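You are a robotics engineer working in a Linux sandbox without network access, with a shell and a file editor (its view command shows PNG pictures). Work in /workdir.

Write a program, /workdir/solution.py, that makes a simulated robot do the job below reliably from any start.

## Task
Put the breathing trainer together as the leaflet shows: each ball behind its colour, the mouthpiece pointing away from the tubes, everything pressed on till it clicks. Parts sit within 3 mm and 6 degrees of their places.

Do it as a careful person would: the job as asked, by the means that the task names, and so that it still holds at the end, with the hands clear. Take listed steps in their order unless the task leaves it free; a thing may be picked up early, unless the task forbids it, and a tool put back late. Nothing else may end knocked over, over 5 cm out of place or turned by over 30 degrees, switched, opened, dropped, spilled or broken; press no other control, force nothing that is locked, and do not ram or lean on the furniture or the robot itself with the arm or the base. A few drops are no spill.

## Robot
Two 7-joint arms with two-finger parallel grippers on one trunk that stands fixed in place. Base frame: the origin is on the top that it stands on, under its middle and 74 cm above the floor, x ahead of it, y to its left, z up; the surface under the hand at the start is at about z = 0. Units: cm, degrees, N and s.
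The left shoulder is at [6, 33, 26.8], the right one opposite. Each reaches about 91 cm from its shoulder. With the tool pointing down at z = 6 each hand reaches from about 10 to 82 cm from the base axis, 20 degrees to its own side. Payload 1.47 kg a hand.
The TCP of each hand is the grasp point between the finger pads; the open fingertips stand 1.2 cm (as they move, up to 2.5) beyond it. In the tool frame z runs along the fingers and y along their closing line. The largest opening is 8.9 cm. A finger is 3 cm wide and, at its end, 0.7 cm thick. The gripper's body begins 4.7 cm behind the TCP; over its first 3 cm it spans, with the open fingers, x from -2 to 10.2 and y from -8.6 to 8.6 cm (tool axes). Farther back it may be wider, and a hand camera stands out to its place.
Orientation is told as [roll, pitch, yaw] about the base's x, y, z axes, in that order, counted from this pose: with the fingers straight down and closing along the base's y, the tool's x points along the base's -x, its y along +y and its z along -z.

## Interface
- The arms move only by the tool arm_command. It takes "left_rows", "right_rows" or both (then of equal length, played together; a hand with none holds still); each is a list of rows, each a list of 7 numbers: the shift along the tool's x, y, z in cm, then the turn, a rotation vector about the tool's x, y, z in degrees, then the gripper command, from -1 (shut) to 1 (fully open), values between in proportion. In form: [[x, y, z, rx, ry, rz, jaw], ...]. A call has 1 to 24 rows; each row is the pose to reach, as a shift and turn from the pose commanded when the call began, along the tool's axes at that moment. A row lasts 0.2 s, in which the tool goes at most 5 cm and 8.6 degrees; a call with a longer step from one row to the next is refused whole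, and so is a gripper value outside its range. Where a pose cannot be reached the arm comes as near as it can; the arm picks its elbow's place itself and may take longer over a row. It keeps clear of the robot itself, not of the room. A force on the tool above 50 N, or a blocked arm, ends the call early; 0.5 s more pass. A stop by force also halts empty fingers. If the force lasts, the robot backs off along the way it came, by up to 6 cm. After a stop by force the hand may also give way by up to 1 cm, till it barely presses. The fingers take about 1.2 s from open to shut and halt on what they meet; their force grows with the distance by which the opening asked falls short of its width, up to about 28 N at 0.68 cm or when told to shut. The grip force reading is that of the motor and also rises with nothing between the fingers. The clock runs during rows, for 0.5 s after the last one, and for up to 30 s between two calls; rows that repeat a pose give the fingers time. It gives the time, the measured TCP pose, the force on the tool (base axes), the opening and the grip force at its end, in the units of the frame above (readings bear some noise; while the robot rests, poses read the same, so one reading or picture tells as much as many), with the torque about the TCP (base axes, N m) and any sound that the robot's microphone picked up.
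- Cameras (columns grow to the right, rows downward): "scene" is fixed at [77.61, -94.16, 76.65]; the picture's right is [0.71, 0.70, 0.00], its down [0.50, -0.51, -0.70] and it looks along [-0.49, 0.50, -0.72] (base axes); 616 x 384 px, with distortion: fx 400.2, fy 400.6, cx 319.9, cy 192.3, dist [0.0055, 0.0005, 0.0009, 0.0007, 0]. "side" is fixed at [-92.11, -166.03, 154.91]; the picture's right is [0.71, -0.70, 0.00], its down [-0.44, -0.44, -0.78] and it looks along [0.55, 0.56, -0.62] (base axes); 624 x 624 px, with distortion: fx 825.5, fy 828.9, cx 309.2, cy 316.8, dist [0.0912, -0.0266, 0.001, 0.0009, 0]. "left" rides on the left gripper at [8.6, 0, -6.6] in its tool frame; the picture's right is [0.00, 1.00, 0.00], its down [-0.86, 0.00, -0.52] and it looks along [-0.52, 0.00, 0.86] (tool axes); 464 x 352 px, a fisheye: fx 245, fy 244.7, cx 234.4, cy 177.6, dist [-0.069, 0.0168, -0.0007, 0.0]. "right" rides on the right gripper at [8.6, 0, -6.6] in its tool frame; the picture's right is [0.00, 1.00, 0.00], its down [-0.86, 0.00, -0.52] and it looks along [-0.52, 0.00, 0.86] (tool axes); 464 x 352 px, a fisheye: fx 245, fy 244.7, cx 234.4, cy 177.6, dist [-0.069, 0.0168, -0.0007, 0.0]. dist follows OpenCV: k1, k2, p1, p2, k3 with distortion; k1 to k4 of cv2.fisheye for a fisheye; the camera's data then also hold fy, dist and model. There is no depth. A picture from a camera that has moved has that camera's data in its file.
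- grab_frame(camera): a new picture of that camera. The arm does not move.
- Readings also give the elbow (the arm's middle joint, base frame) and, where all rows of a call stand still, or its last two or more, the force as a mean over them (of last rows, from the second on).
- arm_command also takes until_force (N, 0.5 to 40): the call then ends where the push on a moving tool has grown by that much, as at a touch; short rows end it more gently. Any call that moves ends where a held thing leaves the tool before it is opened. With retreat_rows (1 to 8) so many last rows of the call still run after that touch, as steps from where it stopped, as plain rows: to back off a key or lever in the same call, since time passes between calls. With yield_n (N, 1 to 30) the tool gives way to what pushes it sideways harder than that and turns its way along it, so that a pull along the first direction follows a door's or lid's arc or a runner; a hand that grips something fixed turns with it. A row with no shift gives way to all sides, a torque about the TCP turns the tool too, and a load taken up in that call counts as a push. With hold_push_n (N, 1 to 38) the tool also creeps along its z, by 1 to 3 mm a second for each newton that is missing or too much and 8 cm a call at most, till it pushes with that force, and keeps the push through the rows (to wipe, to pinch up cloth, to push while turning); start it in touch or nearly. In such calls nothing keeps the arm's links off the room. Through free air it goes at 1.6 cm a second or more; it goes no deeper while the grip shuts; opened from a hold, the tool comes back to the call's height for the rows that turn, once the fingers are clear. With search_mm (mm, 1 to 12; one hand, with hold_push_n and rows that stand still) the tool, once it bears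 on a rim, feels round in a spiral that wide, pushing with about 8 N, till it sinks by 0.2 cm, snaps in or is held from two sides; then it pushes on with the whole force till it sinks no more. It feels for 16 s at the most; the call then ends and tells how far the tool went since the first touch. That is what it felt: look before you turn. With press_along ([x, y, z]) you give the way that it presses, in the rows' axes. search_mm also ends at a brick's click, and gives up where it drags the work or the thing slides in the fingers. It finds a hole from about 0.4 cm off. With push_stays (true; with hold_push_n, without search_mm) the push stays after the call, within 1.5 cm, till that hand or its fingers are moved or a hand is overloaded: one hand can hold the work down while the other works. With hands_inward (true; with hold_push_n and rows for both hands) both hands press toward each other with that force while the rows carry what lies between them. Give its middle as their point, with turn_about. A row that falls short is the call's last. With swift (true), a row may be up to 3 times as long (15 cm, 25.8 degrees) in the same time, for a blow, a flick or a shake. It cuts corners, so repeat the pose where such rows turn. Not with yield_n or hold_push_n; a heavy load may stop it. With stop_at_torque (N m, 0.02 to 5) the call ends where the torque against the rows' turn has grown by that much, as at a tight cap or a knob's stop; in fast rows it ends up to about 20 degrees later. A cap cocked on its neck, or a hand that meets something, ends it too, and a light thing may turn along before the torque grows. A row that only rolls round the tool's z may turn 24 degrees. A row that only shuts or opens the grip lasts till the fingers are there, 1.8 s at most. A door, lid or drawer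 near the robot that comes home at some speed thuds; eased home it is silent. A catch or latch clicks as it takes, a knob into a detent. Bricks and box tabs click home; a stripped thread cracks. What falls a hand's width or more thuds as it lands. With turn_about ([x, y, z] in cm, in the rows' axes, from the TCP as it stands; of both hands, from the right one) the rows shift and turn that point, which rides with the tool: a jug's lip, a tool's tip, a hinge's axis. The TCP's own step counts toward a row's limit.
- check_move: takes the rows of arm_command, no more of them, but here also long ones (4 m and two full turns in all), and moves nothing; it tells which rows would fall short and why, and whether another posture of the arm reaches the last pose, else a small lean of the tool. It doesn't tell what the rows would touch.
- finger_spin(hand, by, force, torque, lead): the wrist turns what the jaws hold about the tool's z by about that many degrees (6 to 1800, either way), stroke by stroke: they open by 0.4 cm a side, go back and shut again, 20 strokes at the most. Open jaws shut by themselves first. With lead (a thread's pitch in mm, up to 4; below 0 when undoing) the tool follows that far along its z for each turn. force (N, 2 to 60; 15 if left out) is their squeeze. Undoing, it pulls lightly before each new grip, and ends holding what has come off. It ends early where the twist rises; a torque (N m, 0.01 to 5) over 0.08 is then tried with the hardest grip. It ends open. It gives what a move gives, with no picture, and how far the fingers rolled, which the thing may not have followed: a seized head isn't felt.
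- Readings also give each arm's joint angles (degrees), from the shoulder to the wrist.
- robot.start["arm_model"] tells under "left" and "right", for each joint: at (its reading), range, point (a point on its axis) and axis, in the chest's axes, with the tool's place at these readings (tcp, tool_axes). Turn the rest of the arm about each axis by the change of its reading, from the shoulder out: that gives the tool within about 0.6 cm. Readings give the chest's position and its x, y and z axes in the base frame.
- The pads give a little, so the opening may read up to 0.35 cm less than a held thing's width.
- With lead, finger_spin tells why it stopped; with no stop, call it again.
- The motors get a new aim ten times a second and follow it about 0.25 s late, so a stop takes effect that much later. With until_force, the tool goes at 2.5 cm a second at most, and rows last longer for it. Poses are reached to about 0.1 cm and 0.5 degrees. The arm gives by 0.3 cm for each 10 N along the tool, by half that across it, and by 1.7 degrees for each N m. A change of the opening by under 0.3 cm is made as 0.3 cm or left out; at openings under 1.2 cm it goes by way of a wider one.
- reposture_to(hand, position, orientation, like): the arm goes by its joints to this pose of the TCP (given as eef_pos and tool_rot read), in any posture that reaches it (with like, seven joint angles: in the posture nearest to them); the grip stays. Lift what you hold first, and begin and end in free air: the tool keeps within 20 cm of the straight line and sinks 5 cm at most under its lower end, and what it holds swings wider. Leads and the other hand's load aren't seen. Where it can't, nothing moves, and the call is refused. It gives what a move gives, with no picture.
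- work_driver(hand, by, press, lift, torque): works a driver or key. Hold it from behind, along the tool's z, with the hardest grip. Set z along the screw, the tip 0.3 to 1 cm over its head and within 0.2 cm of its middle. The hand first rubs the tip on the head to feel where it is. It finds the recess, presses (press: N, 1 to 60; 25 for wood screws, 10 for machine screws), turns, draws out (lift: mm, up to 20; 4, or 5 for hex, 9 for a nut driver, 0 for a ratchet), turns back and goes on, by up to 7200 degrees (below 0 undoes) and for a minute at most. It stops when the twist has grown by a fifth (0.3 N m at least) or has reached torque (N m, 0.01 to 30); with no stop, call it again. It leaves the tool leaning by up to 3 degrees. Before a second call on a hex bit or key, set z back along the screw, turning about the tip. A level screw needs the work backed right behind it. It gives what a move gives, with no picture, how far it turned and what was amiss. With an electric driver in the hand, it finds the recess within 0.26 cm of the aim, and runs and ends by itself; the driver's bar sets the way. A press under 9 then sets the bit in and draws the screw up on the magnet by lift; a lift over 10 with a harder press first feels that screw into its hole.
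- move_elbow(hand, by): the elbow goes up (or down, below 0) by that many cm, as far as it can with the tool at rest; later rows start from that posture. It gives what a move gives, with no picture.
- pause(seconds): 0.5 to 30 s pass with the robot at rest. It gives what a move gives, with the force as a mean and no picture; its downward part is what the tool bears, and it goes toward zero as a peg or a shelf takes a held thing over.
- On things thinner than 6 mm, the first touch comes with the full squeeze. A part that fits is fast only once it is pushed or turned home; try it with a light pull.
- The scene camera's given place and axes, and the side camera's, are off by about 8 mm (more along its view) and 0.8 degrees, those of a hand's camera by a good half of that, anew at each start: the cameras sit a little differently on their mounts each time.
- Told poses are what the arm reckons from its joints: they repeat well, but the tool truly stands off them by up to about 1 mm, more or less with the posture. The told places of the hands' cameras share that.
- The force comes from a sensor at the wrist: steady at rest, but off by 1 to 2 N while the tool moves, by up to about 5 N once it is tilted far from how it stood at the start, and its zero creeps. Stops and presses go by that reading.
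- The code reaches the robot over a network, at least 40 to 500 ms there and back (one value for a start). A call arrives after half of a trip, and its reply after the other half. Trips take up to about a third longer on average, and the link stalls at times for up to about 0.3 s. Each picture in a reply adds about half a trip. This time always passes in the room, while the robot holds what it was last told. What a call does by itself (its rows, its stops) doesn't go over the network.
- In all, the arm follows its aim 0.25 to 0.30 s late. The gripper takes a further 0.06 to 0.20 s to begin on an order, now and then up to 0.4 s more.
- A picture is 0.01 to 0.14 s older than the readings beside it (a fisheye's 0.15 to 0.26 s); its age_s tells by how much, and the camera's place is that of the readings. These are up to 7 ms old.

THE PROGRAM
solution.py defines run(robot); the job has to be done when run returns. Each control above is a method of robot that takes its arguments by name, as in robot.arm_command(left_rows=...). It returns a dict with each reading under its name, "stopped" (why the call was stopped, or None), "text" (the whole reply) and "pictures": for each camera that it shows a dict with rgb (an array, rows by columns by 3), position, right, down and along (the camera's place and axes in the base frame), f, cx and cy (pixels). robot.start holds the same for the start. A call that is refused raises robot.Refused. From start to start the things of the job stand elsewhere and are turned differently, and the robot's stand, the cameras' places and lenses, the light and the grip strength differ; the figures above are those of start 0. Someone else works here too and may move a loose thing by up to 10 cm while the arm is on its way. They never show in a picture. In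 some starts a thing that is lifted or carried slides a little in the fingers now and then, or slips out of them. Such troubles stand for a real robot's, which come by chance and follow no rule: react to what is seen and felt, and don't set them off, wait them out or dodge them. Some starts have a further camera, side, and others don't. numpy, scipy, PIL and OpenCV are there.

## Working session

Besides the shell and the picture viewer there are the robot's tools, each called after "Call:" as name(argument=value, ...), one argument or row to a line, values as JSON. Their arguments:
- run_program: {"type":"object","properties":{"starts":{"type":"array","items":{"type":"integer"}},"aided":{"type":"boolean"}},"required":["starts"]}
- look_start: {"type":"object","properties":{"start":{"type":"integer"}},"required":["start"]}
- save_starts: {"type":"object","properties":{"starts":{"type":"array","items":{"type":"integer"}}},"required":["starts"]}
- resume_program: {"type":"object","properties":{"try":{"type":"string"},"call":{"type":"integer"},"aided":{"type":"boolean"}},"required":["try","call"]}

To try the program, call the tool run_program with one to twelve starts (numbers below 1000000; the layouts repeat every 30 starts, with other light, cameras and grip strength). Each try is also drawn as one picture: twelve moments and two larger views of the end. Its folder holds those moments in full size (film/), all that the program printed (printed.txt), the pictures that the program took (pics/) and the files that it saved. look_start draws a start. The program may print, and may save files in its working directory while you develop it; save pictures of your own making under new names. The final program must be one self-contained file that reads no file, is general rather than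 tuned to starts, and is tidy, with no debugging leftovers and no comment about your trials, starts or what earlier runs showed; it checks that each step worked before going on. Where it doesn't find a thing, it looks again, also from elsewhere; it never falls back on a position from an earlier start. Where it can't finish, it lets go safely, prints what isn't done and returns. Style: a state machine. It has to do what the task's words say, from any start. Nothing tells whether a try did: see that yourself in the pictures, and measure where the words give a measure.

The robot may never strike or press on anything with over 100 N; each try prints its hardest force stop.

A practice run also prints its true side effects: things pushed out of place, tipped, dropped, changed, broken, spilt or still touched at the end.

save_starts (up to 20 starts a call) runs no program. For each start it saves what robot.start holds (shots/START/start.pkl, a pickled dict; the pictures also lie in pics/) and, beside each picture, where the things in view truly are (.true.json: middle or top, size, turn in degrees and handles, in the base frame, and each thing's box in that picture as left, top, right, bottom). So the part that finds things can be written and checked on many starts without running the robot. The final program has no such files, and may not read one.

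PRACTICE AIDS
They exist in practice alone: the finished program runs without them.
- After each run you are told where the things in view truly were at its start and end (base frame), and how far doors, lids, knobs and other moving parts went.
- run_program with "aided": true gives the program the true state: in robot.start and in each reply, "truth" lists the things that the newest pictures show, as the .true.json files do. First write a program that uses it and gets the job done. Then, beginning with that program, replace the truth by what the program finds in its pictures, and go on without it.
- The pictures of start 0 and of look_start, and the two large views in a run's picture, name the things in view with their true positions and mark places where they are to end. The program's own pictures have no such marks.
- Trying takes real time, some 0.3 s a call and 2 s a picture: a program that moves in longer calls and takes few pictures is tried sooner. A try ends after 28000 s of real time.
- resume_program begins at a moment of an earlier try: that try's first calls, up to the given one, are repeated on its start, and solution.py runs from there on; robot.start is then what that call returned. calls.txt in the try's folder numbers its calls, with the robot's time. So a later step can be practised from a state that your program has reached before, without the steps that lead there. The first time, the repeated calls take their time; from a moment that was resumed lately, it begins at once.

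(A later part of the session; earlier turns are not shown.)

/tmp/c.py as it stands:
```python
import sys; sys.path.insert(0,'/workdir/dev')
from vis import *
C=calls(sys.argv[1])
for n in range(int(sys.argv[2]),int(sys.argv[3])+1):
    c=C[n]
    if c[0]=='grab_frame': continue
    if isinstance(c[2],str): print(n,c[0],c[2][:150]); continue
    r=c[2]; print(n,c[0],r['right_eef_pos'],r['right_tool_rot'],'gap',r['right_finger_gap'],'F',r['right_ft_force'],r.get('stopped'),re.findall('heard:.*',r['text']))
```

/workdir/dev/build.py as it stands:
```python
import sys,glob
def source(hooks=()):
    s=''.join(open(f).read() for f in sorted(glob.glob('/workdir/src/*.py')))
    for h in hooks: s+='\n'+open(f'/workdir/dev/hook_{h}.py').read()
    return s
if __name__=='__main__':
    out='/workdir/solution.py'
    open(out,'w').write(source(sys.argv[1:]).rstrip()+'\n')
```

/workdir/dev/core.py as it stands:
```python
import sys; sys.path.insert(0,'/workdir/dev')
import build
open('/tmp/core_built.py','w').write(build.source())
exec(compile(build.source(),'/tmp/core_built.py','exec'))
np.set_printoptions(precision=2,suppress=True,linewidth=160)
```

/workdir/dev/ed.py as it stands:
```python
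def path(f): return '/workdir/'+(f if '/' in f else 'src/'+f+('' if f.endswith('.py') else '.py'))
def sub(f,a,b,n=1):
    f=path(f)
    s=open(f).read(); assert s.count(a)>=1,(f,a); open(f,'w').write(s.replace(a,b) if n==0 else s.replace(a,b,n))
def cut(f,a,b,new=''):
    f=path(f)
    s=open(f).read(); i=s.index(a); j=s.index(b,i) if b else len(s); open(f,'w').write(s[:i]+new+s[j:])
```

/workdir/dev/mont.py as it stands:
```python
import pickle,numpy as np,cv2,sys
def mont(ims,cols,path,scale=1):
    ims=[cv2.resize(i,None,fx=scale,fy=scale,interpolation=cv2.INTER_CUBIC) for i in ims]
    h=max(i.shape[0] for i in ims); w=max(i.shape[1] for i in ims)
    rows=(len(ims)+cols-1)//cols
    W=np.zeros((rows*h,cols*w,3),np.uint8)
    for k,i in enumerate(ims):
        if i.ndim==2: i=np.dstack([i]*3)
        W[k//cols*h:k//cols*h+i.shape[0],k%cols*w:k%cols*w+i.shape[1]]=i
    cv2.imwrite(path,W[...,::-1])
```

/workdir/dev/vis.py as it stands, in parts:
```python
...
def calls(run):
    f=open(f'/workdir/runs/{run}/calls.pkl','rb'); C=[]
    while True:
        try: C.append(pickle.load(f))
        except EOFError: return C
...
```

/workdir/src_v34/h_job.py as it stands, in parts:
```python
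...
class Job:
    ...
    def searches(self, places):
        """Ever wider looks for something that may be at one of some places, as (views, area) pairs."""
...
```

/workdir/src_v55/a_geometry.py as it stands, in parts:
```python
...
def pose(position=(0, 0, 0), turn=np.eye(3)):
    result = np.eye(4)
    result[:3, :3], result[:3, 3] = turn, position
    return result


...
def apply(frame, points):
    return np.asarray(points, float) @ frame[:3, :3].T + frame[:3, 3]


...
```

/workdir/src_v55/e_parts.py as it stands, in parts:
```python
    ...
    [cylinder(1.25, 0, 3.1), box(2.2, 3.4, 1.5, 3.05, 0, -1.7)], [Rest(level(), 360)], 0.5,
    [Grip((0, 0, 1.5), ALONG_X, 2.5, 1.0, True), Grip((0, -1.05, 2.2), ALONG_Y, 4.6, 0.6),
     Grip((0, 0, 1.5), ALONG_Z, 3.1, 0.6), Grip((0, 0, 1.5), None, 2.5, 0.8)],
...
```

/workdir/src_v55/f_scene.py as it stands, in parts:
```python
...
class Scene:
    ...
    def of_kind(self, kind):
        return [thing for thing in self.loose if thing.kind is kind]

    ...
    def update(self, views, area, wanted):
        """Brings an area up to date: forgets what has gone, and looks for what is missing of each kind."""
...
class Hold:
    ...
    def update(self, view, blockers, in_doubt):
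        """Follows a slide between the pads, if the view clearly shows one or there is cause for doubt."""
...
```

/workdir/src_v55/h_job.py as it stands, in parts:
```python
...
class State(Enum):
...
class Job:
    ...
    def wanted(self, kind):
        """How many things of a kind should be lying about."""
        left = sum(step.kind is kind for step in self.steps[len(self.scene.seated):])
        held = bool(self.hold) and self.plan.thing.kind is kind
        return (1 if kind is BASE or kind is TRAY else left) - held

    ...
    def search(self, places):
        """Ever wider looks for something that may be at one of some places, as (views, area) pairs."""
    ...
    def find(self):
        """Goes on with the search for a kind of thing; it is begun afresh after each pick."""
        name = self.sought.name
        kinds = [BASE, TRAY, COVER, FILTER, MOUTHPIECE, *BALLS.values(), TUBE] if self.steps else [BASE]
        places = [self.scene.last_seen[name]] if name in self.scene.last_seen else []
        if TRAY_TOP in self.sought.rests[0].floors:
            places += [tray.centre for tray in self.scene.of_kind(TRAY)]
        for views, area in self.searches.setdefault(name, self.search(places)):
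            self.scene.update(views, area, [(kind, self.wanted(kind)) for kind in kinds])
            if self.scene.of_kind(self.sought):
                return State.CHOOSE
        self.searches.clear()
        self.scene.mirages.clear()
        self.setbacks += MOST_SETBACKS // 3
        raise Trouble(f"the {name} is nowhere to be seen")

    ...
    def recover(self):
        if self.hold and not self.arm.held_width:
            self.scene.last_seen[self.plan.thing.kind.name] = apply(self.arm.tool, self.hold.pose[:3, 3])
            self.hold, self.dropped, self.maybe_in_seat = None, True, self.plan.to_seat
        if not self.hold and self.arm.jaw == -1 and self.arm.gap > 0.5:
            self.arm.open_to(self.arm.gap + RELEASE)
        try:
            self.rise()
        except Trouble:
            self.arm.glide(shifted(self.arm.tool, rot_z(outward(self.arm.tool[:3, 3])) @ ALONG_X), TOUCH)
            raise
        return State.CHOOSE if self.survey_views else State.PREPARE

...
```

```bash
cd /workdir
cd dev; python3 - <<'E'
from ed import *
sub('h_job','''        for views, area in self.searches.setdefault(name, self.search(places)):
            self.scene.update(views, area, [(kind, self.wanted(kind)) for kind in kinds])
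            if self.scene.of_kind(self.sought):
                return State.CHOOSE
''','''        search = self.searches.pop(name, None) or self.search(places)
        for views, area in search:
            self.scene.update(views, area, [(kind, self.wanted(kind)) for kind in kinds])
            if self.scene.of_kind(self.sought):
                self.searches[name] = search
                return State.CHOOSE
''')
sub('h_job','''        if self.hold and not self.arm.held_width:
            self.scene.last_seen[self.plan.thing.kind.name] = apply(self.arm.tool, self.hold.pose[:3, 3])
            self.hold, self.dropped, self.maybe_in_seat = None, True, self.plan.to_seat
        if not self.hold and self.arm.jaw == -1 and self.arm.gap > 0.5:
''','''        slipped = self.hold and not self.arm.held_width
        if slipped:
            self.scene.last_seen[self.plan.thing.kind.name] = apply(self.arm.tool, self.hold.pose[:3, 3])
            self.hold, self.dropped, self.maybe_in_seat = None, True, self.plan.to_seat
        if slipped or not self.hold and self.arm.jaw == -1 and self.arm.gap > 0.5:
''')
sub('e_parts','Grip((0, -1.05, 2.2), ALONG_Y, 4.6, 0.6)','Grip((0, -1.05, 2.2), ALONG_Y, 4.6, 0.8)')
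E
cd ..; python3 dev/build.py log; head -c 1500 dev/t_mou.py; echo; head -c 1200 dev/t_plan.py
```

```text
from replay import *
import sys, copy as cp
E=pickle.load(open('/tmp/mou.pkl','rb'))
class L: pass
def mk(e):
    l=L(); l.mount,l.offset,l.cast=e['lens']
    def v(t):
        w=View(t[0],l,t[1]); w.n=t[2]; return w
    return v(e['first']),[v(t) for t in e['held']]
def shape_with(ch):
    out=[]
    for p in MOUTHPIECE.shape:
        q=cp.copy(p)
        if q.channel=='orange': q.channel=ch
        out.append(q)
    return out
VAR={'orange':None,
 'diff':Channel(lambda r,g,b:(r-b),0.08,0.10),
 'diff2':Channel(lambda r,g,b:(r-b),0.06,0.06),
 'diff3':Channel(lambda r,g,b:(r-b).clip(0),0.06,0.06),
 'diff4':Channel(lambda r,g,b:(r-b).clip(-0.1,0.45),0.06,0.06),
 'diff5':Channel(lambda r,g,b:(r-b),0.045,0.05),
}
for name,ch in VAR.items():
    if ch: CHANNELS[name]=ch
    kind=MOUTHPIECE._replace(held_shape=shape_with(name)); g=kind.grips[0]
    FS=[];SC=[];DV=[]
    for e in E:
        v0,H=mk(e); hold=inv(v0.tool)@e['pose']; hold=shifted(hold,apply(hold,g.point)*(0,-1,0))
        h=Hold(Route(kind,g,None,None,0),hold,v0,[]); FS.append(h.first_score)
        for v,t in zip(H,e['touched']):
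            f=h._fit(v,[],(0.15,0,0.15,0,1.5,3),spans=(10,5,2)); fr=inv(h.bias)@f.pose
            SC.append((f.score,t)); 
            if not t: DV.append(np.r_[apply(fr,g.point)-apply(hold,g.point),np.degrees(Rotation.from_matrix(fr[:3,:3]@hold[:3,:3].T).as_rotvec())])
    SC=np.array(SC); DV=abs(np.array(DV))
    print(name,'first',np.percentile(FS,[0,10,50]).round(2),'untouched',np.percen
from truthscene import *
import time,sys
from multiprocessing import Pool
def desc(v): 
    z=v.tool[:3,2]; return '%d/%.1f'%(between(z,-UP),v.cost)
def one(s):
    sc=scene_of(s)
    if sc.stands is None:
        sheet=level(47,-45,0,0)@pose(turn=rot_y(LEAFLET_TILT)); sc.stands=put(sheet,[box(12,LEAFLET_WIDTH+2,0,LEAFLET_LENGTH,6)])
    ys=[t.pose[1,3] for t in sc.loose]; g=sc.grid; sc.bare=(g.y>min(ys)-6)&(g.y<max(ys)+8)&(g.x<46)
    base=sc.of_kind(BASE)[0]; out=[]; t0=time.time(); steps=leaflet_steps(COLOURS)
    for st in steps:
        th=sc.of_kind(st.kind)[0]
        for k in range(4):
            P=plan_next(sc,th,steps,())
            if not P: out.append(st.kind.name[:3]+' NONE'); break
            t,r=P.thing,P.route
            if P.to_seat:
                if r.cost>5: out.append(st.kind.name[:3]+' '+desc(r.pick)+'>'+desc(r.place))
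                break
            out.append('move %s (%.0f,%.0f,%.0f)>(%.0f,%.0f,%.0f) '%(r.kind.name[:3],*t.pose[:2,3],bearing(t.pose[:3,1])-90,*r.place.part[:2,3],bearing(r.place.part[:3,0]))+desc(r.pick)+'>'+desc(r.place)); t.pose=r.place.part
        sc.take(th); sc.seated.append(st)
    return '%d %.0fs '%(s,time.time()-t0)+' | '.join
```

```bash
cd /workdir; grep -n "Trouble" -B5 runs/056_start292/log.txt | grep -v "hold same" | sed -n 7,32p | cut -c1-190; grep -n "Trouble" -B4 runs/056_start287/log.txt | cut -c1-170 | head -12
```

```text
228-   track mouthpiece True 0.62/110 0.60/170 0.57/170 at [19.00 -49.57 1.32]
229-   closed 4.6 27.6 [-0.7, -0.1, 0.3]
230-   hold0 0.68/102 0.68 bias [0.06 0.12 0.08 -0.44 0.19 0.20] at [18.99 -49.55 1.32]
231:   !! Trouble the arm fell short of a pose | call 422 tool [17.70 -49.78 3.12] gap 4.6 None [-0.6, 0.1, -0.4]
232-RECOVER call 422 t 671.4 cpu 86
233:   !! Trouble the arm fell short of a pose | call 427 tool [18.28 -50.65 3.07] gap 4.6 None [-0.7, 0.1, -0.3]
--
243-PICK call 440 t 701.6 cpu 87
244-   track mouthpiece True 0.67/62 at [26.17 -54.31 1.55]
245-   track mouthpiece True 0.80/112 0.73/176 0.75/175 at [26.16 -54.33 1.55]
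246-   closed 2.49 27.9 [-0.4, 0.2, 0.0]
247-   hold0 0.82/129 0.83 bias [0.02 0.10 -0.02 0.17 -1.18 -0.40] at [26.22 -54.36 1.59]
248:   !! Trouble the part slipped out of the fingers | call 454 tool [27.05 -53.84 14.95] gap 0.0 stopped in row 7 (right hand): the held thing left the tool; the commanded pose is now the 
175-   plan ('mouthpiece', True, 'lean 0>0 cost 2.3', '[11.28 -74.14 0.00]', '[18.58 -57.59 4.40]')
176-PICK call 296 t 514.1 cpu 51
177-   track mouthpiece True 0.60/62 at [10.65 -74.95 1.55]
178-   track mouthpiece True 0.91/117 0.82/178 0.80/180 at [10.61 -74.95 1.55]
179:   !! Trouble the fingers closed to 0.0 cm, not 2.5 | call 306 tool [11.59 -73.63 2.94] gap 0.0 None [-0.4, 0.6, 0.1]
--
181-CHOOSE call 307 t 534.7 cpu 51
182-   plan ('mouthpiece', True, 'lean 11>11 cost 3.5', '[11.20 -74.08 0.00]', '[18.58 -57.59 4.40]')
183-PICK call 307 t 534.7 cpu 52
184-   track mouthpiece False 0.00/50 at [10.61 -74.95 1.55]
185:   !! Trouble the mouthpiece is not where it was | call 311 tool [11.02 -74.29 18.96] gap 4.08 None None
```

```bash
cd /workdir; python3 /tmp/c.py 056_start292 416 430 | cut -c1-150; python3 - <<'E'
import sys; sys.path.insert(0,'/workdir/dev')
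from vis import *
C=calls('056_start292')
t=C[419][2]['text']; print([l for l in t.split('\n') if not l.startswith(('left','chest'))])
E
sed -n 222,227p runs/056_start292/log.txt | cut -c1-150;  sed -n 233,242p runs/056_start292/log.txt | cut -c1-150
```

```text
416 arm_command [17.7, -49.77, 2.91] [-0.4, -40.9, 10.3] gap 4.6 F [-0.7, -0.1, 0.3] None []
417 pause [17.7, -49.77, 2.91] [-0.4, -40.9, 10.3] gap 4.6 F [-0.7, 0.0, 0.2] None []
419 arm_command [17.7, -49.77, 3.12] [-0.3, -40.9, 10.3] gap 4.6 F [-0.6, 0.2, -0.5] None []
420 arm_command [17.7, -49.78, 3.12] [-0.3, -40.9, 10.3] gap 4.6 F [-0.5, 0.1, -0.5] None []
421 arm_command [17.7, -49.78, 3.12] [-0.3, -40.9, 10.3] gap 4.6 F [-0.5, 0.0, -0.4] None []
422 arm_command [17.7, -49.78, 3.12] [-0.3, -40.9, 10.3] gap 4.6 F [-0.6, 0.1, -0.4] None []
423 arm_command [17.7, -49.78, 3.12] [-0.3, -40.9, 10.3] gap 4.6 F [-0.5, 0.1, -0.4] None []
424 arm_command [17.7, -49.78, 3.12] [-0.3, -40.9, 10.3] gap 4.6 F [-0.6, 0.0, -0.4] None []
425 arm_command [17.7, -49.78, 3.12] [-0.3, -40.9, 10.3] gap 4.6 F [-0.4, 0.1, -0.4] None []
426 arm_command [17.7, -49.78, 3.12] [-0.3, -40.9, 10.3] gap 4.6 F [-0.5, 0.1, -0.3] None []
427 arm_command [18.28, -50.65, 3.07] [-0.4, -40.9, 10.4] gap 4.6 F [-0.7, 0.1, -0.3] None []
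428 arm_command [18.27, -50.66, 19.01] [-0.3, -40.9, 10.3] gap 4.6 F [-0.5, 0.2, -0.5] None []
429 pause [18.25, -50.68, 19.04] [-0.3, -40.9, 10.3] gap 4.6 F [-0.4, 0.3, -0.4] None []
['t: 668.8', 'right_eef_pos: [17.7, -49.77, 3.12]', 'right_tool_rot: [-0.3, -40.9, 10.3]', 'right_ft_force: [-0.6, 0.2, -0.5]', 'right_torque: [0.0, -0.15, -0.04]', 'right_finger_gap: 4.6', 'right_finger_force: 26.8', 'right_joint angles: [-107.9, -15.5, 20.6, 176.4, 67.3, 51.1, 22.0]', 'right_elbow: [8.72, -30.6, 56.3]', "right hand out of reach, approached as far as the arm can: row 1 (row 1: the arm would meet the robot's body; short by 1.6 cm and 0.0 degrees)", "right joints allow a turn about the tool's z of: [0.0, 0.0]"]
   spot mouthpiece 3 views [0.82 0.80 0.53 0.34 0.33]  ['at [19.06 -49.50 1.29]']
   study mouthpiece True 3 views [0.84 0.83 0.83 0.81 0.80]  at [19.05 -49.50 1.31]
CHOOSE call 405 t None cpu 85
   plan ('mouthpiece', False, 'lean 40>54 cost 16.2', '[20.23 -48.05 1.41]', '[27.00 -54.00 0.00]')
PICK call 405 t None cpu 86
   track mouthpiece True 0.80/58 at [19.04 -49.65 1.31]
   !! Trouble the arm fell short of a pose | call 427 tool [18.28 -50.65 3.07] gap 4.6 None [-0.7, 0.1, -0.3]
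RECOVER call 427 t 675.9 cpu 86
CHOOSE call 428 t 678.3 cpu 86
CARRY call 428 t 678.3 cpu 86
   hold same 0.78 at [19.56 -50.46 17.45] n 430
SET_DOWN call 431 t 685.3 cpu 86
   hold same 0.91 at [26.00 -54.51 17.60] n 433
   hold same 0.93 at [26.08 -54.48 3.62] n 436
CHOOSE call 440 t 701.6 cpu 87
   plan ('mouthpiece', True, 'lean 0>0 cost 3.0', '[27.00 -54.00 0.00]', '[30.12 -22.74 4.40]')
```

```bash
cd /workdir/dev; (timeout 560 python3 t_plan.py > /tmp/plan_new.txt 2>&1; grep -c NONE /tmp/plan_new.txt; grep -o "move mou" /tmp/plan_new.txt | wc -l; wc -l /tmp/plan_new.txt; grep NONE /tmp/plan_new.txt | cut -c1-200; grep "move mou.*move mou" /tmp/plan_new.txt | cut -c1-220)
```

```text
0
18
30 /tmp/plan_new.txt
5 27s move mou (13,-41,-77)>(19,-40,-77) 31/0.9>31/0.5 | move mou (19,-40,-77)>(36,-34,0) 31/0.3>31/1.5 | move mou (36,-34,0)>(36,-36,-150) 40/0.5>1/0.2
```

Call:
run_program(
  starts=[305,307,310,323,322,324,304,319],
)

```text
start 305: the program ran to its end; ended at 676 s after 414 calls; force stops 0; side effects: none; picture: runs/058_start305/film.png
truly, at the start (base frame, cm): trainer base middle [16.9, -15.5, 6.9], turned 76.0 degrees; red ball middle [11.2, 2.4, 1.7], turned 175.0 degrees; yellow ball middle [12.2, 14.4, 1.7], turned 175.0 degrees; green ball middle [11.7, 8.4, 1.7], turned 175.0 degrees; clear tube middle [20.2, 13.7, 6.4], turned 175.0 degrees; clear tube middle [19.7, 7.7, 6.4], turned 175.0 degrees; clear tube middle [19.1, 1.7, 6.4], turned 175.0 degrees; trainer cover middle [38.4, -10.9, 0.9], turned 78.0 degrees; air filter middle [28.9, -28.1, 1.9], turned -111.0 degrees; mouthpiece middle [11.9, -41.1, 1.2], turned 112.0 degrees; leaflet middle [54.6, -15.5, 13.3], turned -91.0 degrees; blue lead middle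 [33.5, 24.7, 0.2]; peg drainer middle [15.7, 8.1, 1.0], turned -95.0 degrees; filter holder middle [22.0, -29.0, 0.5], turned -90.0 degrees; blue plug middle [18.7, 22.4, 0.6], turned -90.0 degrees; red lead middle [33.4, 33.7, 0.2]
truly, at the end (base frame, cm): trainer base middle [16.7, -15.4, 6.9], turned 77.0 degrees; red ball middle [13.1, -19.5, 2.7], turned -127.0 degrees; yellow ball middle [14.0, -15.9, 2.7], turned 55.0 degrees; green ball middle [15.0, -12.2, 2.7], turned -51.0 degrees; clear tube middle [15.0, -12.2, 7.4], turned -118.0 degrees; clear tube middle [14.1, -15.9, 7.4], turned 46.0 degrees; clear tube middle [13.2, -19.6, 7.4], turned 31.0 degrees; trainer cover middle [14.4, -14.8, 13.4], turned 76.0 degrees; air filter middle [20.7, -11.4, 3.5], turned -94.0 degrees; mouthpiece middle [21.8, -11.6, 6.0], turned 77.0 degrees; filter holder middle [22.0, -29.0, 0.5], turned -90.0 degrees; peg drainer middle [15.6, 8.0, 1.0], turned -95.0 degrees; leaflet middle [54.6, -15.5, 13.3], turned -91.0 degrees; blue plug middle [18.7, 22.4, 0.6], turned -90.0 degrees
All steps are made.

start 307: the program ran to its end; ended at 643 s after 399 calls; force stops 0; side effects: none; picture: runs/058_start307/film.png
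truly, at the start (base frame, cm): trainer base middle [30.0, -4.5, 6.9], turned 179.0 degrees; red ball middle [23.0, 6.0, 1.7], turned 180.0 degrees; yellow ball middle [23.0, 18.0, 1.7], turned 180.0 degrees; green ball middle [23.0, 12.0, 1.7], turned 180.0 degrees; clear tube middle [31.0, 18.0, 6.4], turned 180.0 degrees; clear tube middle [31.0, 12.0, 6.4], turned 180.0 degrees; clear tube middle [31.0, 6.0, 6.4], turned 180.0 degrees; trainer cover middle [38.2, -24.1, 0.9], turned -104.0 degrees; air filter middle [11.5, -7.5, 1.9], turned -80.0 degrees; mouthpiece middle [21.4, -16.3, 1.2], turned 101.0 degrees; leaflet middle [59.3, -19.5, 13.3], turned -92.0 degrees; blue lead middle [38.5, 29.7, 0.2]; filter holder middle [27.0, -24.0, 0.5], turned -90.0 degrees; red lead middle [38.4, 38.7, 0.2]; blue plug middle [23.7, 27.4, 0.6], turned -90.0 degrees; blue plug middle [23.7, 32.0, 0.6], turned -90.0 degrees
truly, at the end (base frame, cm): trainer base middle [30.3, -4.6, 6.9], turned 178.0 degrees; red ball middle [35.2, -7.1, 2.7], turned -60.0 degrees; yellow ball middle [31.3, -7.1, 2.7], turned -47.0 degrees; green ball middle [27.5, -7.0, 2.7], turned -2.0 degrees; clear tube middle [31.3, -7.1, 7.4], turned 28.0 degrees; clear tube middle [35.1, -7.2, 7.4], turned -106.0 degrees; clear tube middle [27.5, -7.0, 7.4], turned 133.0 degrees; trainer cover middle [30.2, -7.0, 13.4], turned 178.0 degrees; air filter middle [25.6, -1.5, 3.5], turned 53.0 degrees; mouthpiece middle [25.6, -0.4, 6.0], turned 179.0 degrees; peg drainer middle [27.0, 12.0, 1.0], turned -90.0 degrees; filter holder middle [27.0, -24.0, 0.5], turned -90.0 degrees; blue plug middle [23.7, 27.4, 0.6], turned -90.0 degrees; leaflet middle [59.3, -19.5, 13.3], turned -92.0 degrees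; blue lead middle [38.5, 29.7, 0.2]; blue plug middle [23.7, 32.0, 0.6], turned -90.0 degrees
All steps are made. The last look could not confirm: tube behind the red dot, tube behind the yellow dot, tube behind the green dot.

start 310: the program ran to its end; ended at 543 s after 315 calls; force stops 0; side effects: none; picture: runs/058_start310/film.png
truly, at the start (base frame, cm): trainer base middle [36.4, -42.7, 6.9], turned 14.0 degrees; red ball middle [18.7, -28.0, 1.7], turned -175.0 degrees; yellow ball middle [17.8, -16.0, 1.7], turned -175.0 degrees; green ball middle [18.3, -22.0, 1.7], turned -175.0 degrees; clear tube middle [25.8, -15.4, 6.4], turned -175.0 degrees; clear tube middle [26.2, -21.4, 6.4], turned -175.0 degrees; clear tube middle [26.7, -27.4, 6.4], turned -175.0 degrees; trainer cover middle [35.8, -64.9, 0.9], turned -112.0 degrees; air filter middle [21.7, -43.4, 1.9], turned -31.0 degrees; mouthpiece middle [27.3, -65.8, 1.6], turned -77.0 degrees; blue lead middle [38.5, -0.3, 0.2]; red lead middle [38.4, 8.7, 0.2]; blue plug middle [23.7, -2.6, 0.6], turned -90.0 degrees; blue plug middle [23.7, 2.0, 0.6], turned -90.0 degrees; red plug middle [23.7, 6.4, 0.6], turned -90.0 degrees; leaflet middle [59.5, -33.0, 13.3], turned -92.0 degrees
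truly, at the end (base frame, cm): trainer base middle [36.5, -42.8, 6.9], turned 14.0 degrees; red ball middle [31.2, -41.7, 2.7], turned -129.0 degrees; yellow ball middle [34.8, -40.8, 2.7], turned 32.0 degrees; green ball middle [38.6, -39.8, 2.7], turned 168.0 degrees; clear tube middle [38.6, -39.9, 7.4], turned -75.0 degrees; clear tube middle [34.9, -40.8, 7.4], turned 105.0 degrees; clear tube middle [31.2, -41.7, 7.4], turned 118.0 degrees; trainer cover middle [35.9, -40.5, 13.4], turned 14.0 degrees; air filter middle [41.9, -44.6, 3.5], turned -16.0 degrees; mouthpiece middle [42.2, -45.6, 6.0], turned 14.0 degrees; filter holder middle [27.0, -54.0, 0.5], turned -90.0 degrees; leaflet middle [59.5, -33.0, 13.3], turned -92.0 degrees; peg drainer middle [22.2, -21.7, 1.0], turned -85.0 degrees
All steps are made.

start 323: the program ran to its end; ended at 721 s after 427 calls; force stops 0; side effects: none; picture: runs/058_start323/film.png
truly, at the start (base frame, cm): trainer base middle [38.6, -41.1, 6.9], turned 100.0 degrees; red ball middle [18.7, -39.7, 1.7], turned -171.0 degrees; yellow ball middle [16.8, -27.8, 1.7], turned -171.0 degrees; green ball middle [17.7, -33.7, 1.7], turned -171.0 degrees; clear tube middle [24.7, -26.5, 6.4], turned -171.0 degrees; clear tube middle [25.6, -32.5, 6.4], turned -171.0 degrees; clear tube middle [26.6, -38.4, 6.4], turned -171.0 degrees; trainer cover middle [15.4, -76.7, 0.9], turned -174.0 degrees; air filter middle [15.9, -51.6, 1.9], turned -81.0 degrees; mouthpiece middle [34.6, -55.3, 1.2], turned 11.0 degrees; blue lead middle [38.5, -5.3, 0.2]; red lead middle [38.4, 3.7, 0.2]; lead chart middle [59.1, 21.0, 8.9], turned -90.0 degrees; blue plug middle [23.7, -3.0, 0.6], turned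 -90.0 degrees; red plug middle [23.7, 1.4, 0.6], turned -90.0 degrees; blue plug middle [23.7, -7.6, 0.6], turned -90.0 degrees
truly, at the end (base frame, cm): trainer base middle [38.9, -38.5, 6.9], turned -89.0 degrees; red ball middle [41.3, -33.5, 2.7], turned -153.0 degrees; yellow ball middle [41.3, -37.3, 2.7], turned -109.0 degrees; green ball middle [41.3, -41.1, 2.7], turned 118.0 degrees; clear tube middle [41.3, -41.2, 7.4], turned 75.0 degrees; clear tube middle [41.2, -37.4, 7.4], turned -60.0 degrees; clear tube middle [41.2, -33.6, 7.4], turned 100.0 degrees; trainer cover middle [41.2, -38.5, 13.4], turned -90.0 degrees; air filter middle [35.9, -43.3, 3.5], turned -140.0 degrees; mouthpiece middle [34.9, -43.3, 6.0], turned -89.0 degrees; peg drainer middle [21.5, -33.0, 1.0], turned -81.0 degrees; leaflet middle [58.8, -47.5, 13.3], turned -87.0 degrees; filter holder middle [27.0, -59.0, 0.5], turned -90.0 degrees; blue plug middle [23.7, -7.6, 0.6], turned -90.0 degrees; blue lead middle [38.5, -5.3, 0.2]; blue plug middle [23.7, -3.0, 0.6], turned -90.0 degrees
All steps are made.

start 322: the program ran to its end; ended at 1819 s after 852 calls; force stops 0; side effects: none; picture: runs/058_start322/film.png
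truly, at the start (base frame, cm): trainer base middle [31.6, -23.4, 6.9], turned -99.0 degrees; red ball middle [10.2, -8.6, 1.7], turned 169.0 degrees; yellow ball middle [8.3, 3.9, 1.7], turned -67.0 degrees; green ball middle [10.9, -1.2, 1.7], turned -174.0 degrees; clear tube middle [18.2, 5.7, 6.4], turned -174.0 degrees; clear tube middle [18.8, -0.3, 6.4], turned -174.0 degrees; clear tube middle [19.5, -6.3, 6.4], turned -174.0 degrees; trainer cover middle [35.2, -43.0, 0.9], turned 102.0 degrees; air filter middle [18.5, -15.5, 1.9], turned 174.0 degrees; mouthpiece middle [19.0, -49.6, 1.2], turned -156.0 degrees; leaflet middle [52.1, -32.4, 13.3], turned -90.0 degrees; filter holder middle [22.0, -39.0, 0.5], turned -90.0 degrees; blue lead middle [33.5, 14.7, 0.2]; peg drainer middle [14.9, -0.7, 1.0], turned -84.0 degrees; blue plug middle [18.7, 12.4, 0.6], turned -90.0 degrees; red lead middle [33.4, 23.7, 0.2]
truly, at the end (base frame, cm): trainer base middle [29.9, -24.5, 6.9], turned 1.0 degrees; red ball middle [24.9, -22.1, 2.7], turned 16.0 degrees; yellow ball middle [28.7, -22.0, 2.7], turned 7.0 degrees; green ball middle [32.5, -22.0, 2.7], turned 163.0 degrees; clear tube middle [32.5, -22.0, 7.4], turned -179.0 degrees; clear tube middle [28.7, -22.1, 7.4], turned 135.0 degrees; clear tube middle [24.9, -22.1, 7.4], turned 42.0 degrees; trainer cover middle [29.8, -22.1, 13.4], turned 1.0 degrees; air filter middle [34.7, -27.4, 3.5], turned -34.0 degrees; mouthpiece middle [25.8, -53.6, 1.5], turned -8.0 degrees; filter holder middle [22.0, -39.0, 0.5], turned -90.0 degrees; leaflet middle [52.3, -32.4, 13.3], turned -90.0 degrees
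carry: the part slipped out of the fingers
verify: the cover is not where it was
verify: the cover is not where it was
pick: the hand met something on its way down
set_down: the part slipped out of the fingers
choose: the mouthpiece is not where it was
choose: the mouthpiece is not where it was
choose: the mouthpiece is not where it was
choose: the mouthpiece is not where it was
choose: the mouthpiece is not where it was
choose: the mouthpiece is not where it was
choose: the mouthpiece is not where it was
choose: the mouthpiece is not where it was
choose: the mouthpiece is not where it was
choose: the mouthpiece is not where it was
choose: the mouthpiece is not where it was
choose: the mouthpiece is not where it was
Not done: mouthpiece

start 324: the program ran to its end; ended at 904 s after 570 calls; force stops 0; side effects: none; picture: runs/058_start324/film.png
truly, at the start (base frame, cm): trainer base middle [23.6, -27.5, 6.9], turned 3.0 degrees; red ball middle [18.9, -4.0, 1.7], turned 160.0 degrees; yellow ball middle [14.6, -0.6, 1.7], turned -171.0 degrees; green ball middle [15.5, -6.5, 1.7], turned -171.0 degrees; clear tube middle [22.5, 0.7, 6.4], turned -171.0 degrees; clear tube middle [23.5, -5.2, 6.4], turned -171.0 degrees; clear tube middle [24.4, -11.2, 6.4], turned -171.0 degrees; trainer cover middle [53.1, -53.5, 0.9], turned -178.0 degrees; air filter middle [37.4, -36.0, 1.9], turned 81.0 degrees; mouthpiece middle [20.2, -53.8, 1.2], turned -143.0 degrees; leaflet middle [56.1, -23.2, 13.3], turned -93.0 degrees; filter holder middle [27.0, -44.0, 0.5], turned -90.0 degrees; blue lead middle [38.5, 9.7, 0.2]; peg drainer middle [19.5, -5.9, 1.0], turned -81.0 degrees; blue plug middle [23.7, 7.4, 0.6], turned -90.0 degrees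; blue plug middle [23.7, 12.0, 0.6], turned -90.0 degrees
truly, at the end (base frame, cm): trainer base middle [23.4, -27.6, 6.9], turned 3.0 degrees; red ball middle [18.3, -25.5, 2.7], turned -172.0 degrees; yellow ball middle [22.2, -25.2, 2.7], turned 155.0 degrees; green ball middle [26.0, -25.1, 2.7], turned -171.0 degrees; clear tube middle [26.0, -25.1, 7.4], turned 81.0 degrees; clear tube middle [22.2, -25.3, 7.4], turned 139.0 degrees; clear tube middle [18.4, -25.5, 7.4], turned 168.0 degrees; trainer cover middle [23.3, -25.3, 13.4], turned 3.0 degrees; air filter middle [28.4, -30.4, 3.5], turned -50.0 degrees; mouthpiece middle [28.4, -31.5, 6.0], turned 3.0 degrees; filter holder middle [27.0, -44.0, 0.5], turned -90.0 degrees; leaflet middle [56.1, -23.2, 13.3], turned -93.0 degrees; peg drainer middle [19.5, -5.9, 1.0], turned -81.0 degrees; blue plug middle [23.7, 7.4, 0.6], turned -90.0 degrees
carry: the part slipped out of the fingers
pick: the part slipped out of the fingers
carry: the part slipped out of the fingers
All steps are made.

start 304: the program ran to its end; ended at 819 s after 503 calls; force stops 0; side effects: none; picture: runs/058_start304/film.png
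truly, at the start (base frame, cm): trainer base middle [22.8, -51.0, 6.9], turned 17.0 degrees; red ball middle [17.1, -30.8, 1.7], turned -180.0 degrees; yellow ball middle [15.2, -17.6, 1.7], turned -167.0 degrees; green ball middle [17.1, -24.8, 1.7], turned -180.0 degrees; clear tube middle [25.0, -18.8, 6.4], turned -180.0 degrees; clear tube middle [25.1, -24.8, 6.4], turned -180.0 degrees; clear tube middle [25.1, -30.8, 6.4], turned -180.0 degrees; trainer cover middle [43.9, -75.1, 0.9], turned 154.0 degrees; air filter middle [36.9, -61.5, 1.9], turned 159.0 degrees; mouthpiece middle [14.1, -71.0, 1.6], turned -95.0 degrees; red lead middle [38.4, -1.3, 0.2]; lead chart middle [59.1, 16.0, 8.9], turned -90.0 degrees; blue lead middle [38.5, -10.3, 0.2]; filter holder middle [27.0, -64.0, 0.5], turned -90.0 degrees; red plug middle [23.7, 1.0, 0.6], turned -90.0 degrees; red plug middle [23.7, -3.6, 0.6], turned -90.0 degrees
truly, at the end (base frame, cm): trainer base middle [23.2, -51.1, 6.9], turned 18.0 degrees; red ball middle [17.8, -50.3, 2.7], turned -136.0 degrees; yellow ball middle [21.5, -49.2, 2.7], turned -39.0 degrees; green ball middle [25.1, -48.0, 2.7], turned 162.0 degrees; clear tube middle [25.0, -48.0, 7.4], turned -177.0 degrees; clear tube middle [21.4, -49.1, 7.4], turned 153.0 degrees; clear tube middle [17.8, -50.3, 7.4], turned 168.0 degrees; trainer cover middle [22.5, -48.8, 13.4], turned 19.0 degrees; air filter middle [28.7, -52.5, 3.5], turned 147.0 degrees; mouthpiece middle [29.0, -53.5, 6.0], turned 17.0 degrees; filter holder middle [27.0, -64.0, 0.5], turned -90.0 degrees; leaflet middle [58.0, -42.8, 13.3], turned -88.0 degrees; peg drainer middle [20.9, -24.7, 1.0], turned -90.0 degrees
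feel: the hand met something on its way
pick: the mouthpiece is not where it was
square_up: the mouthpiece is not in its seat
All steps are made.

start 319: the program ran to its end; ended at 833 s after 440 calls; force stops 0; side effects: none; picture: runs/058_start319/film.png
truly, at the start (base frame, cm): trainer base middle [23.5, -39.9, 6.9], turned -149.0 degrees; red ball middle [17.5, -23.7, 1.7], turned -163.0 degrees; yellow ball middle [13.8, -12.1, 1.7], turned -162.0 degrees; green ball middle [24.0, -24.4, 1.7], turned -74.0 degrees; clear tube middle [21.4, -9.7, 6.4], turned -162.0 degrees; clear tube middle [23.3, -15.4, 6.4], turned -162.0 degrees; clear tube middle [25.1, -21.1, 6.4], turned -162.0 degrees; trainer cover middle [38.4, -48.9, 0.9], turned 105.0 degrees; air filter middle [37.5, -36.9, 1.9], turned 158.0 degrees; mouthpiece middle [18.6, -55.1, 1.2], turned 56.0 degrees; blue lead middle [38.5, -0.3, 0.2]; leaflet middle [58.8, -38.5, 13.3], turned -86.0 degrees; red lead middle [38.4, 8.7, 0.2]; filter holder middle [27.0, -54.0, 0.5], turned -90.0 degrees; blue plug middle [23.7, -2.6, 0.6], turned -90.0 degrees; blue plug middle [23.7, 2.0, 0.6], turned -90.0 degrees
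truly, at the end (base frame, cm): trainer base middle [23.9, -39.2, 6.9], turned 91.0 degrees; red ball middle [21.6, -44.2, 2.7], turned -100.0 degrees; yellow ball middle [21.5, -40.4, 2.7], turned -148.0 degrees; green ball middle [21.5, -36.6, 2.7], turned 169.0 degrees; clear tube middle [21.5, -36.6, 7.4], turned 46.0 degrees; clear tube middle [21.6, -40.4, 7.4], turned 46.0 degrees; clear tube middle [21.6, -44.2, 7.4], turned 95.0 degrees; trainer cover middle [21.5, -39.3, 13.4], turned 92.0 degrees; air filter middle [26.9, -34.4, 3.5], turned -155.0 degrees; mouthpiece middle [27.9, -34.4, 6.0], turned 91.0 degrees; filter holder middle [27.0, -54.0, 0.5], turned -90.0 degrees; peg drainer middle [19.5, -16.8, 1.0], turned -72.0 degrees; leaflet middle [58.8, -38.5, 13.3], turned -86.0 degrees; blue plug middle [23.7, -2.6, 0.6], turned -90.0 degrees; blue lead middle [38.5, -0.3, 0.2]; blue plug middle [23.7, 2.0, 0.6], turned -90.0 degrees
All steps are made.
```

```bash
cd /workdir; n=$(grep -n "plan ('mouthpiece'" runs/058_start322/log.txt | head -1 | cut -d: -f1); tail -n +$n runs/058_start322/log.txt | grep -v "^RECOVER\|^CHOOSE\|spot mouthpiece.*\[\]$\|hold" | cut -c1-150 | head -42; grep -n "Trouble" runs/058_start322/log.txt | head -4 | cut -c1-130
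```

```text
   plan ('mouthpiece', False, 'lean 11>12 cost 19.8', '[20.28 -48.29 1.35]', '[24.00 -51.68 1.38]')
PICK call 605 t None cpu 142
   track mouthpiece True 0.96/66 at [19.11 -49.70 1.29]
   track mouthpiece True 0.97/112 0.96/175 0.96/177 at [19.13 -49.69 1.29]
   closed 3.12 27.5 [-0.5, 0.0, 0.4]
CARRY call 618 t 1048.2 cpu 142
SET_DOWN call 621 t 1052.3 cpu 142
   plan ('mouthpiece', False, 'lean 58>36 cost 12.9', '[24.00 -51.68 1.38]', '[24.00 -54.00 0.00]')
PICK call 630 t 1069.5 cpu 143
   track mouthpiece True 0.84/51 at [25.17 -53.45 1.28]
   track mouthpiece True 0.93/85 0.90/137 0.90/137 at [25.05 -53.45 1.31]
   closed 4.52 26.5 [-1.1, 0.8, -1.5]
CARRY call 644 t 1093.1 cpu 143
SET_DOWN call 648 t 1099.2 cpu 143
   !! Trouble the part slipped out of the fingers | call 651 tool [25.77 -54.18 9.06] gap 2.28 stopped in row 6 (right hand): the held thing left the 
FIND call 653 t 1108.4 cpu 143
   spot mouthpiece 2 views [0.92 0.92 0.59 0.54 0.54]  ['at [29.69 -57.32 1.52]']
VERIFY call 659 t None cpu 145
   spot mouthpiece 3 views [0.99 0.96 0.61 0.53 0.42]  ['at [29.64 -57.38 1.50]']
   study mouthpiece True 3 views [0.99 0.99 0.99 0.99 0.99]  at [29.63 -57.37 1.49]
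   plan ('mouthpiece', False, 'lean 0>0 cost 0.0', '[29.95 -58.31 3.08]', '[25.36 -54.45 3.08]')
NUDGE call 668 t None cpu 1231
   track mouthpiece True 0.96/46 at [29.68 -57.35 1.49]
VERIFY call 677 t 1183.0 cpu 1232
   spot mouthpiece 3 views [0.89 0.89 0.67 0.47 0.41]  ['at [25.85 -53.79 1.50]']
   study mouthpiece True 3 views [0.91 0.91 0.90 0.89 0.89]  at [25.84 -53.79 1.49]
   plan None
   !! Trouble the mouthpiece is not where it was | call 686 tool [27.49 -52.65 21.83] gap 0.0 None None
FIND call 686 t None cpu 2444
   spot mouthpiece 2 views [0.95 0.94 0.61 0.53 0.44]  ['at [25.82 -53.76 1.45]']
VERIFY call 692 t None cpu 2446
   spot mouthpiece 3 views [0.89 0.84 0.70 0.47 0.43]  ['at [25.85 -53.79 1.49]']
   study mouthpiece True 3 views [0.91 0.91 0.91 0.91 0.90]  at [25.86 -53.79 1.49]
   plan None
   !! Trouble the mouthpiece is not where it was | call 701 tool [27.43 -52.72 21.85] gap 0.0 None None
FIND call 701 t None cpu 3528
   spot mouthpiece 2 views [0.98 0.95 0.60 0.49 0.45]  ['at [25.86 -53.75 1.48]']
VERIFY call 707 t None cpu 3529
   spot mouthpiece 3 views [0.92 0.88 0.74 0.43 0.43]  ['at [25.85 -53.78 1.49]']
   study mouthpiece True 3 views [0.92 0.92 0.92 0.92 0.91]  at [25.85 -53.78 1.49]
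   plan None
   !! Trouble the mouthpiece is not where it was | call 716 tool [27.52 -52.71 21.86] gap 0.0 None None
167:   !! Trouble the part slipped out of the fingers | call 312 tool [35.28 -43.05 18.73] gap 0.0 None [0.2, 0.4, -0.2]
200:   !! Trouble the cover is not where it was | call 376 tool [36.76 -35.26 22.00] gap 0.0 None None
217:   !! Trouble the cover is not where it was | call 409 tool [36.47 -35.53 22.02] gap 0.0 None None
231:   !! Trouble the hand met something on its way down | call 444 tool [39.31 -42.24 3.36] gap 5.6 stopped in row 2 (right hand)
```

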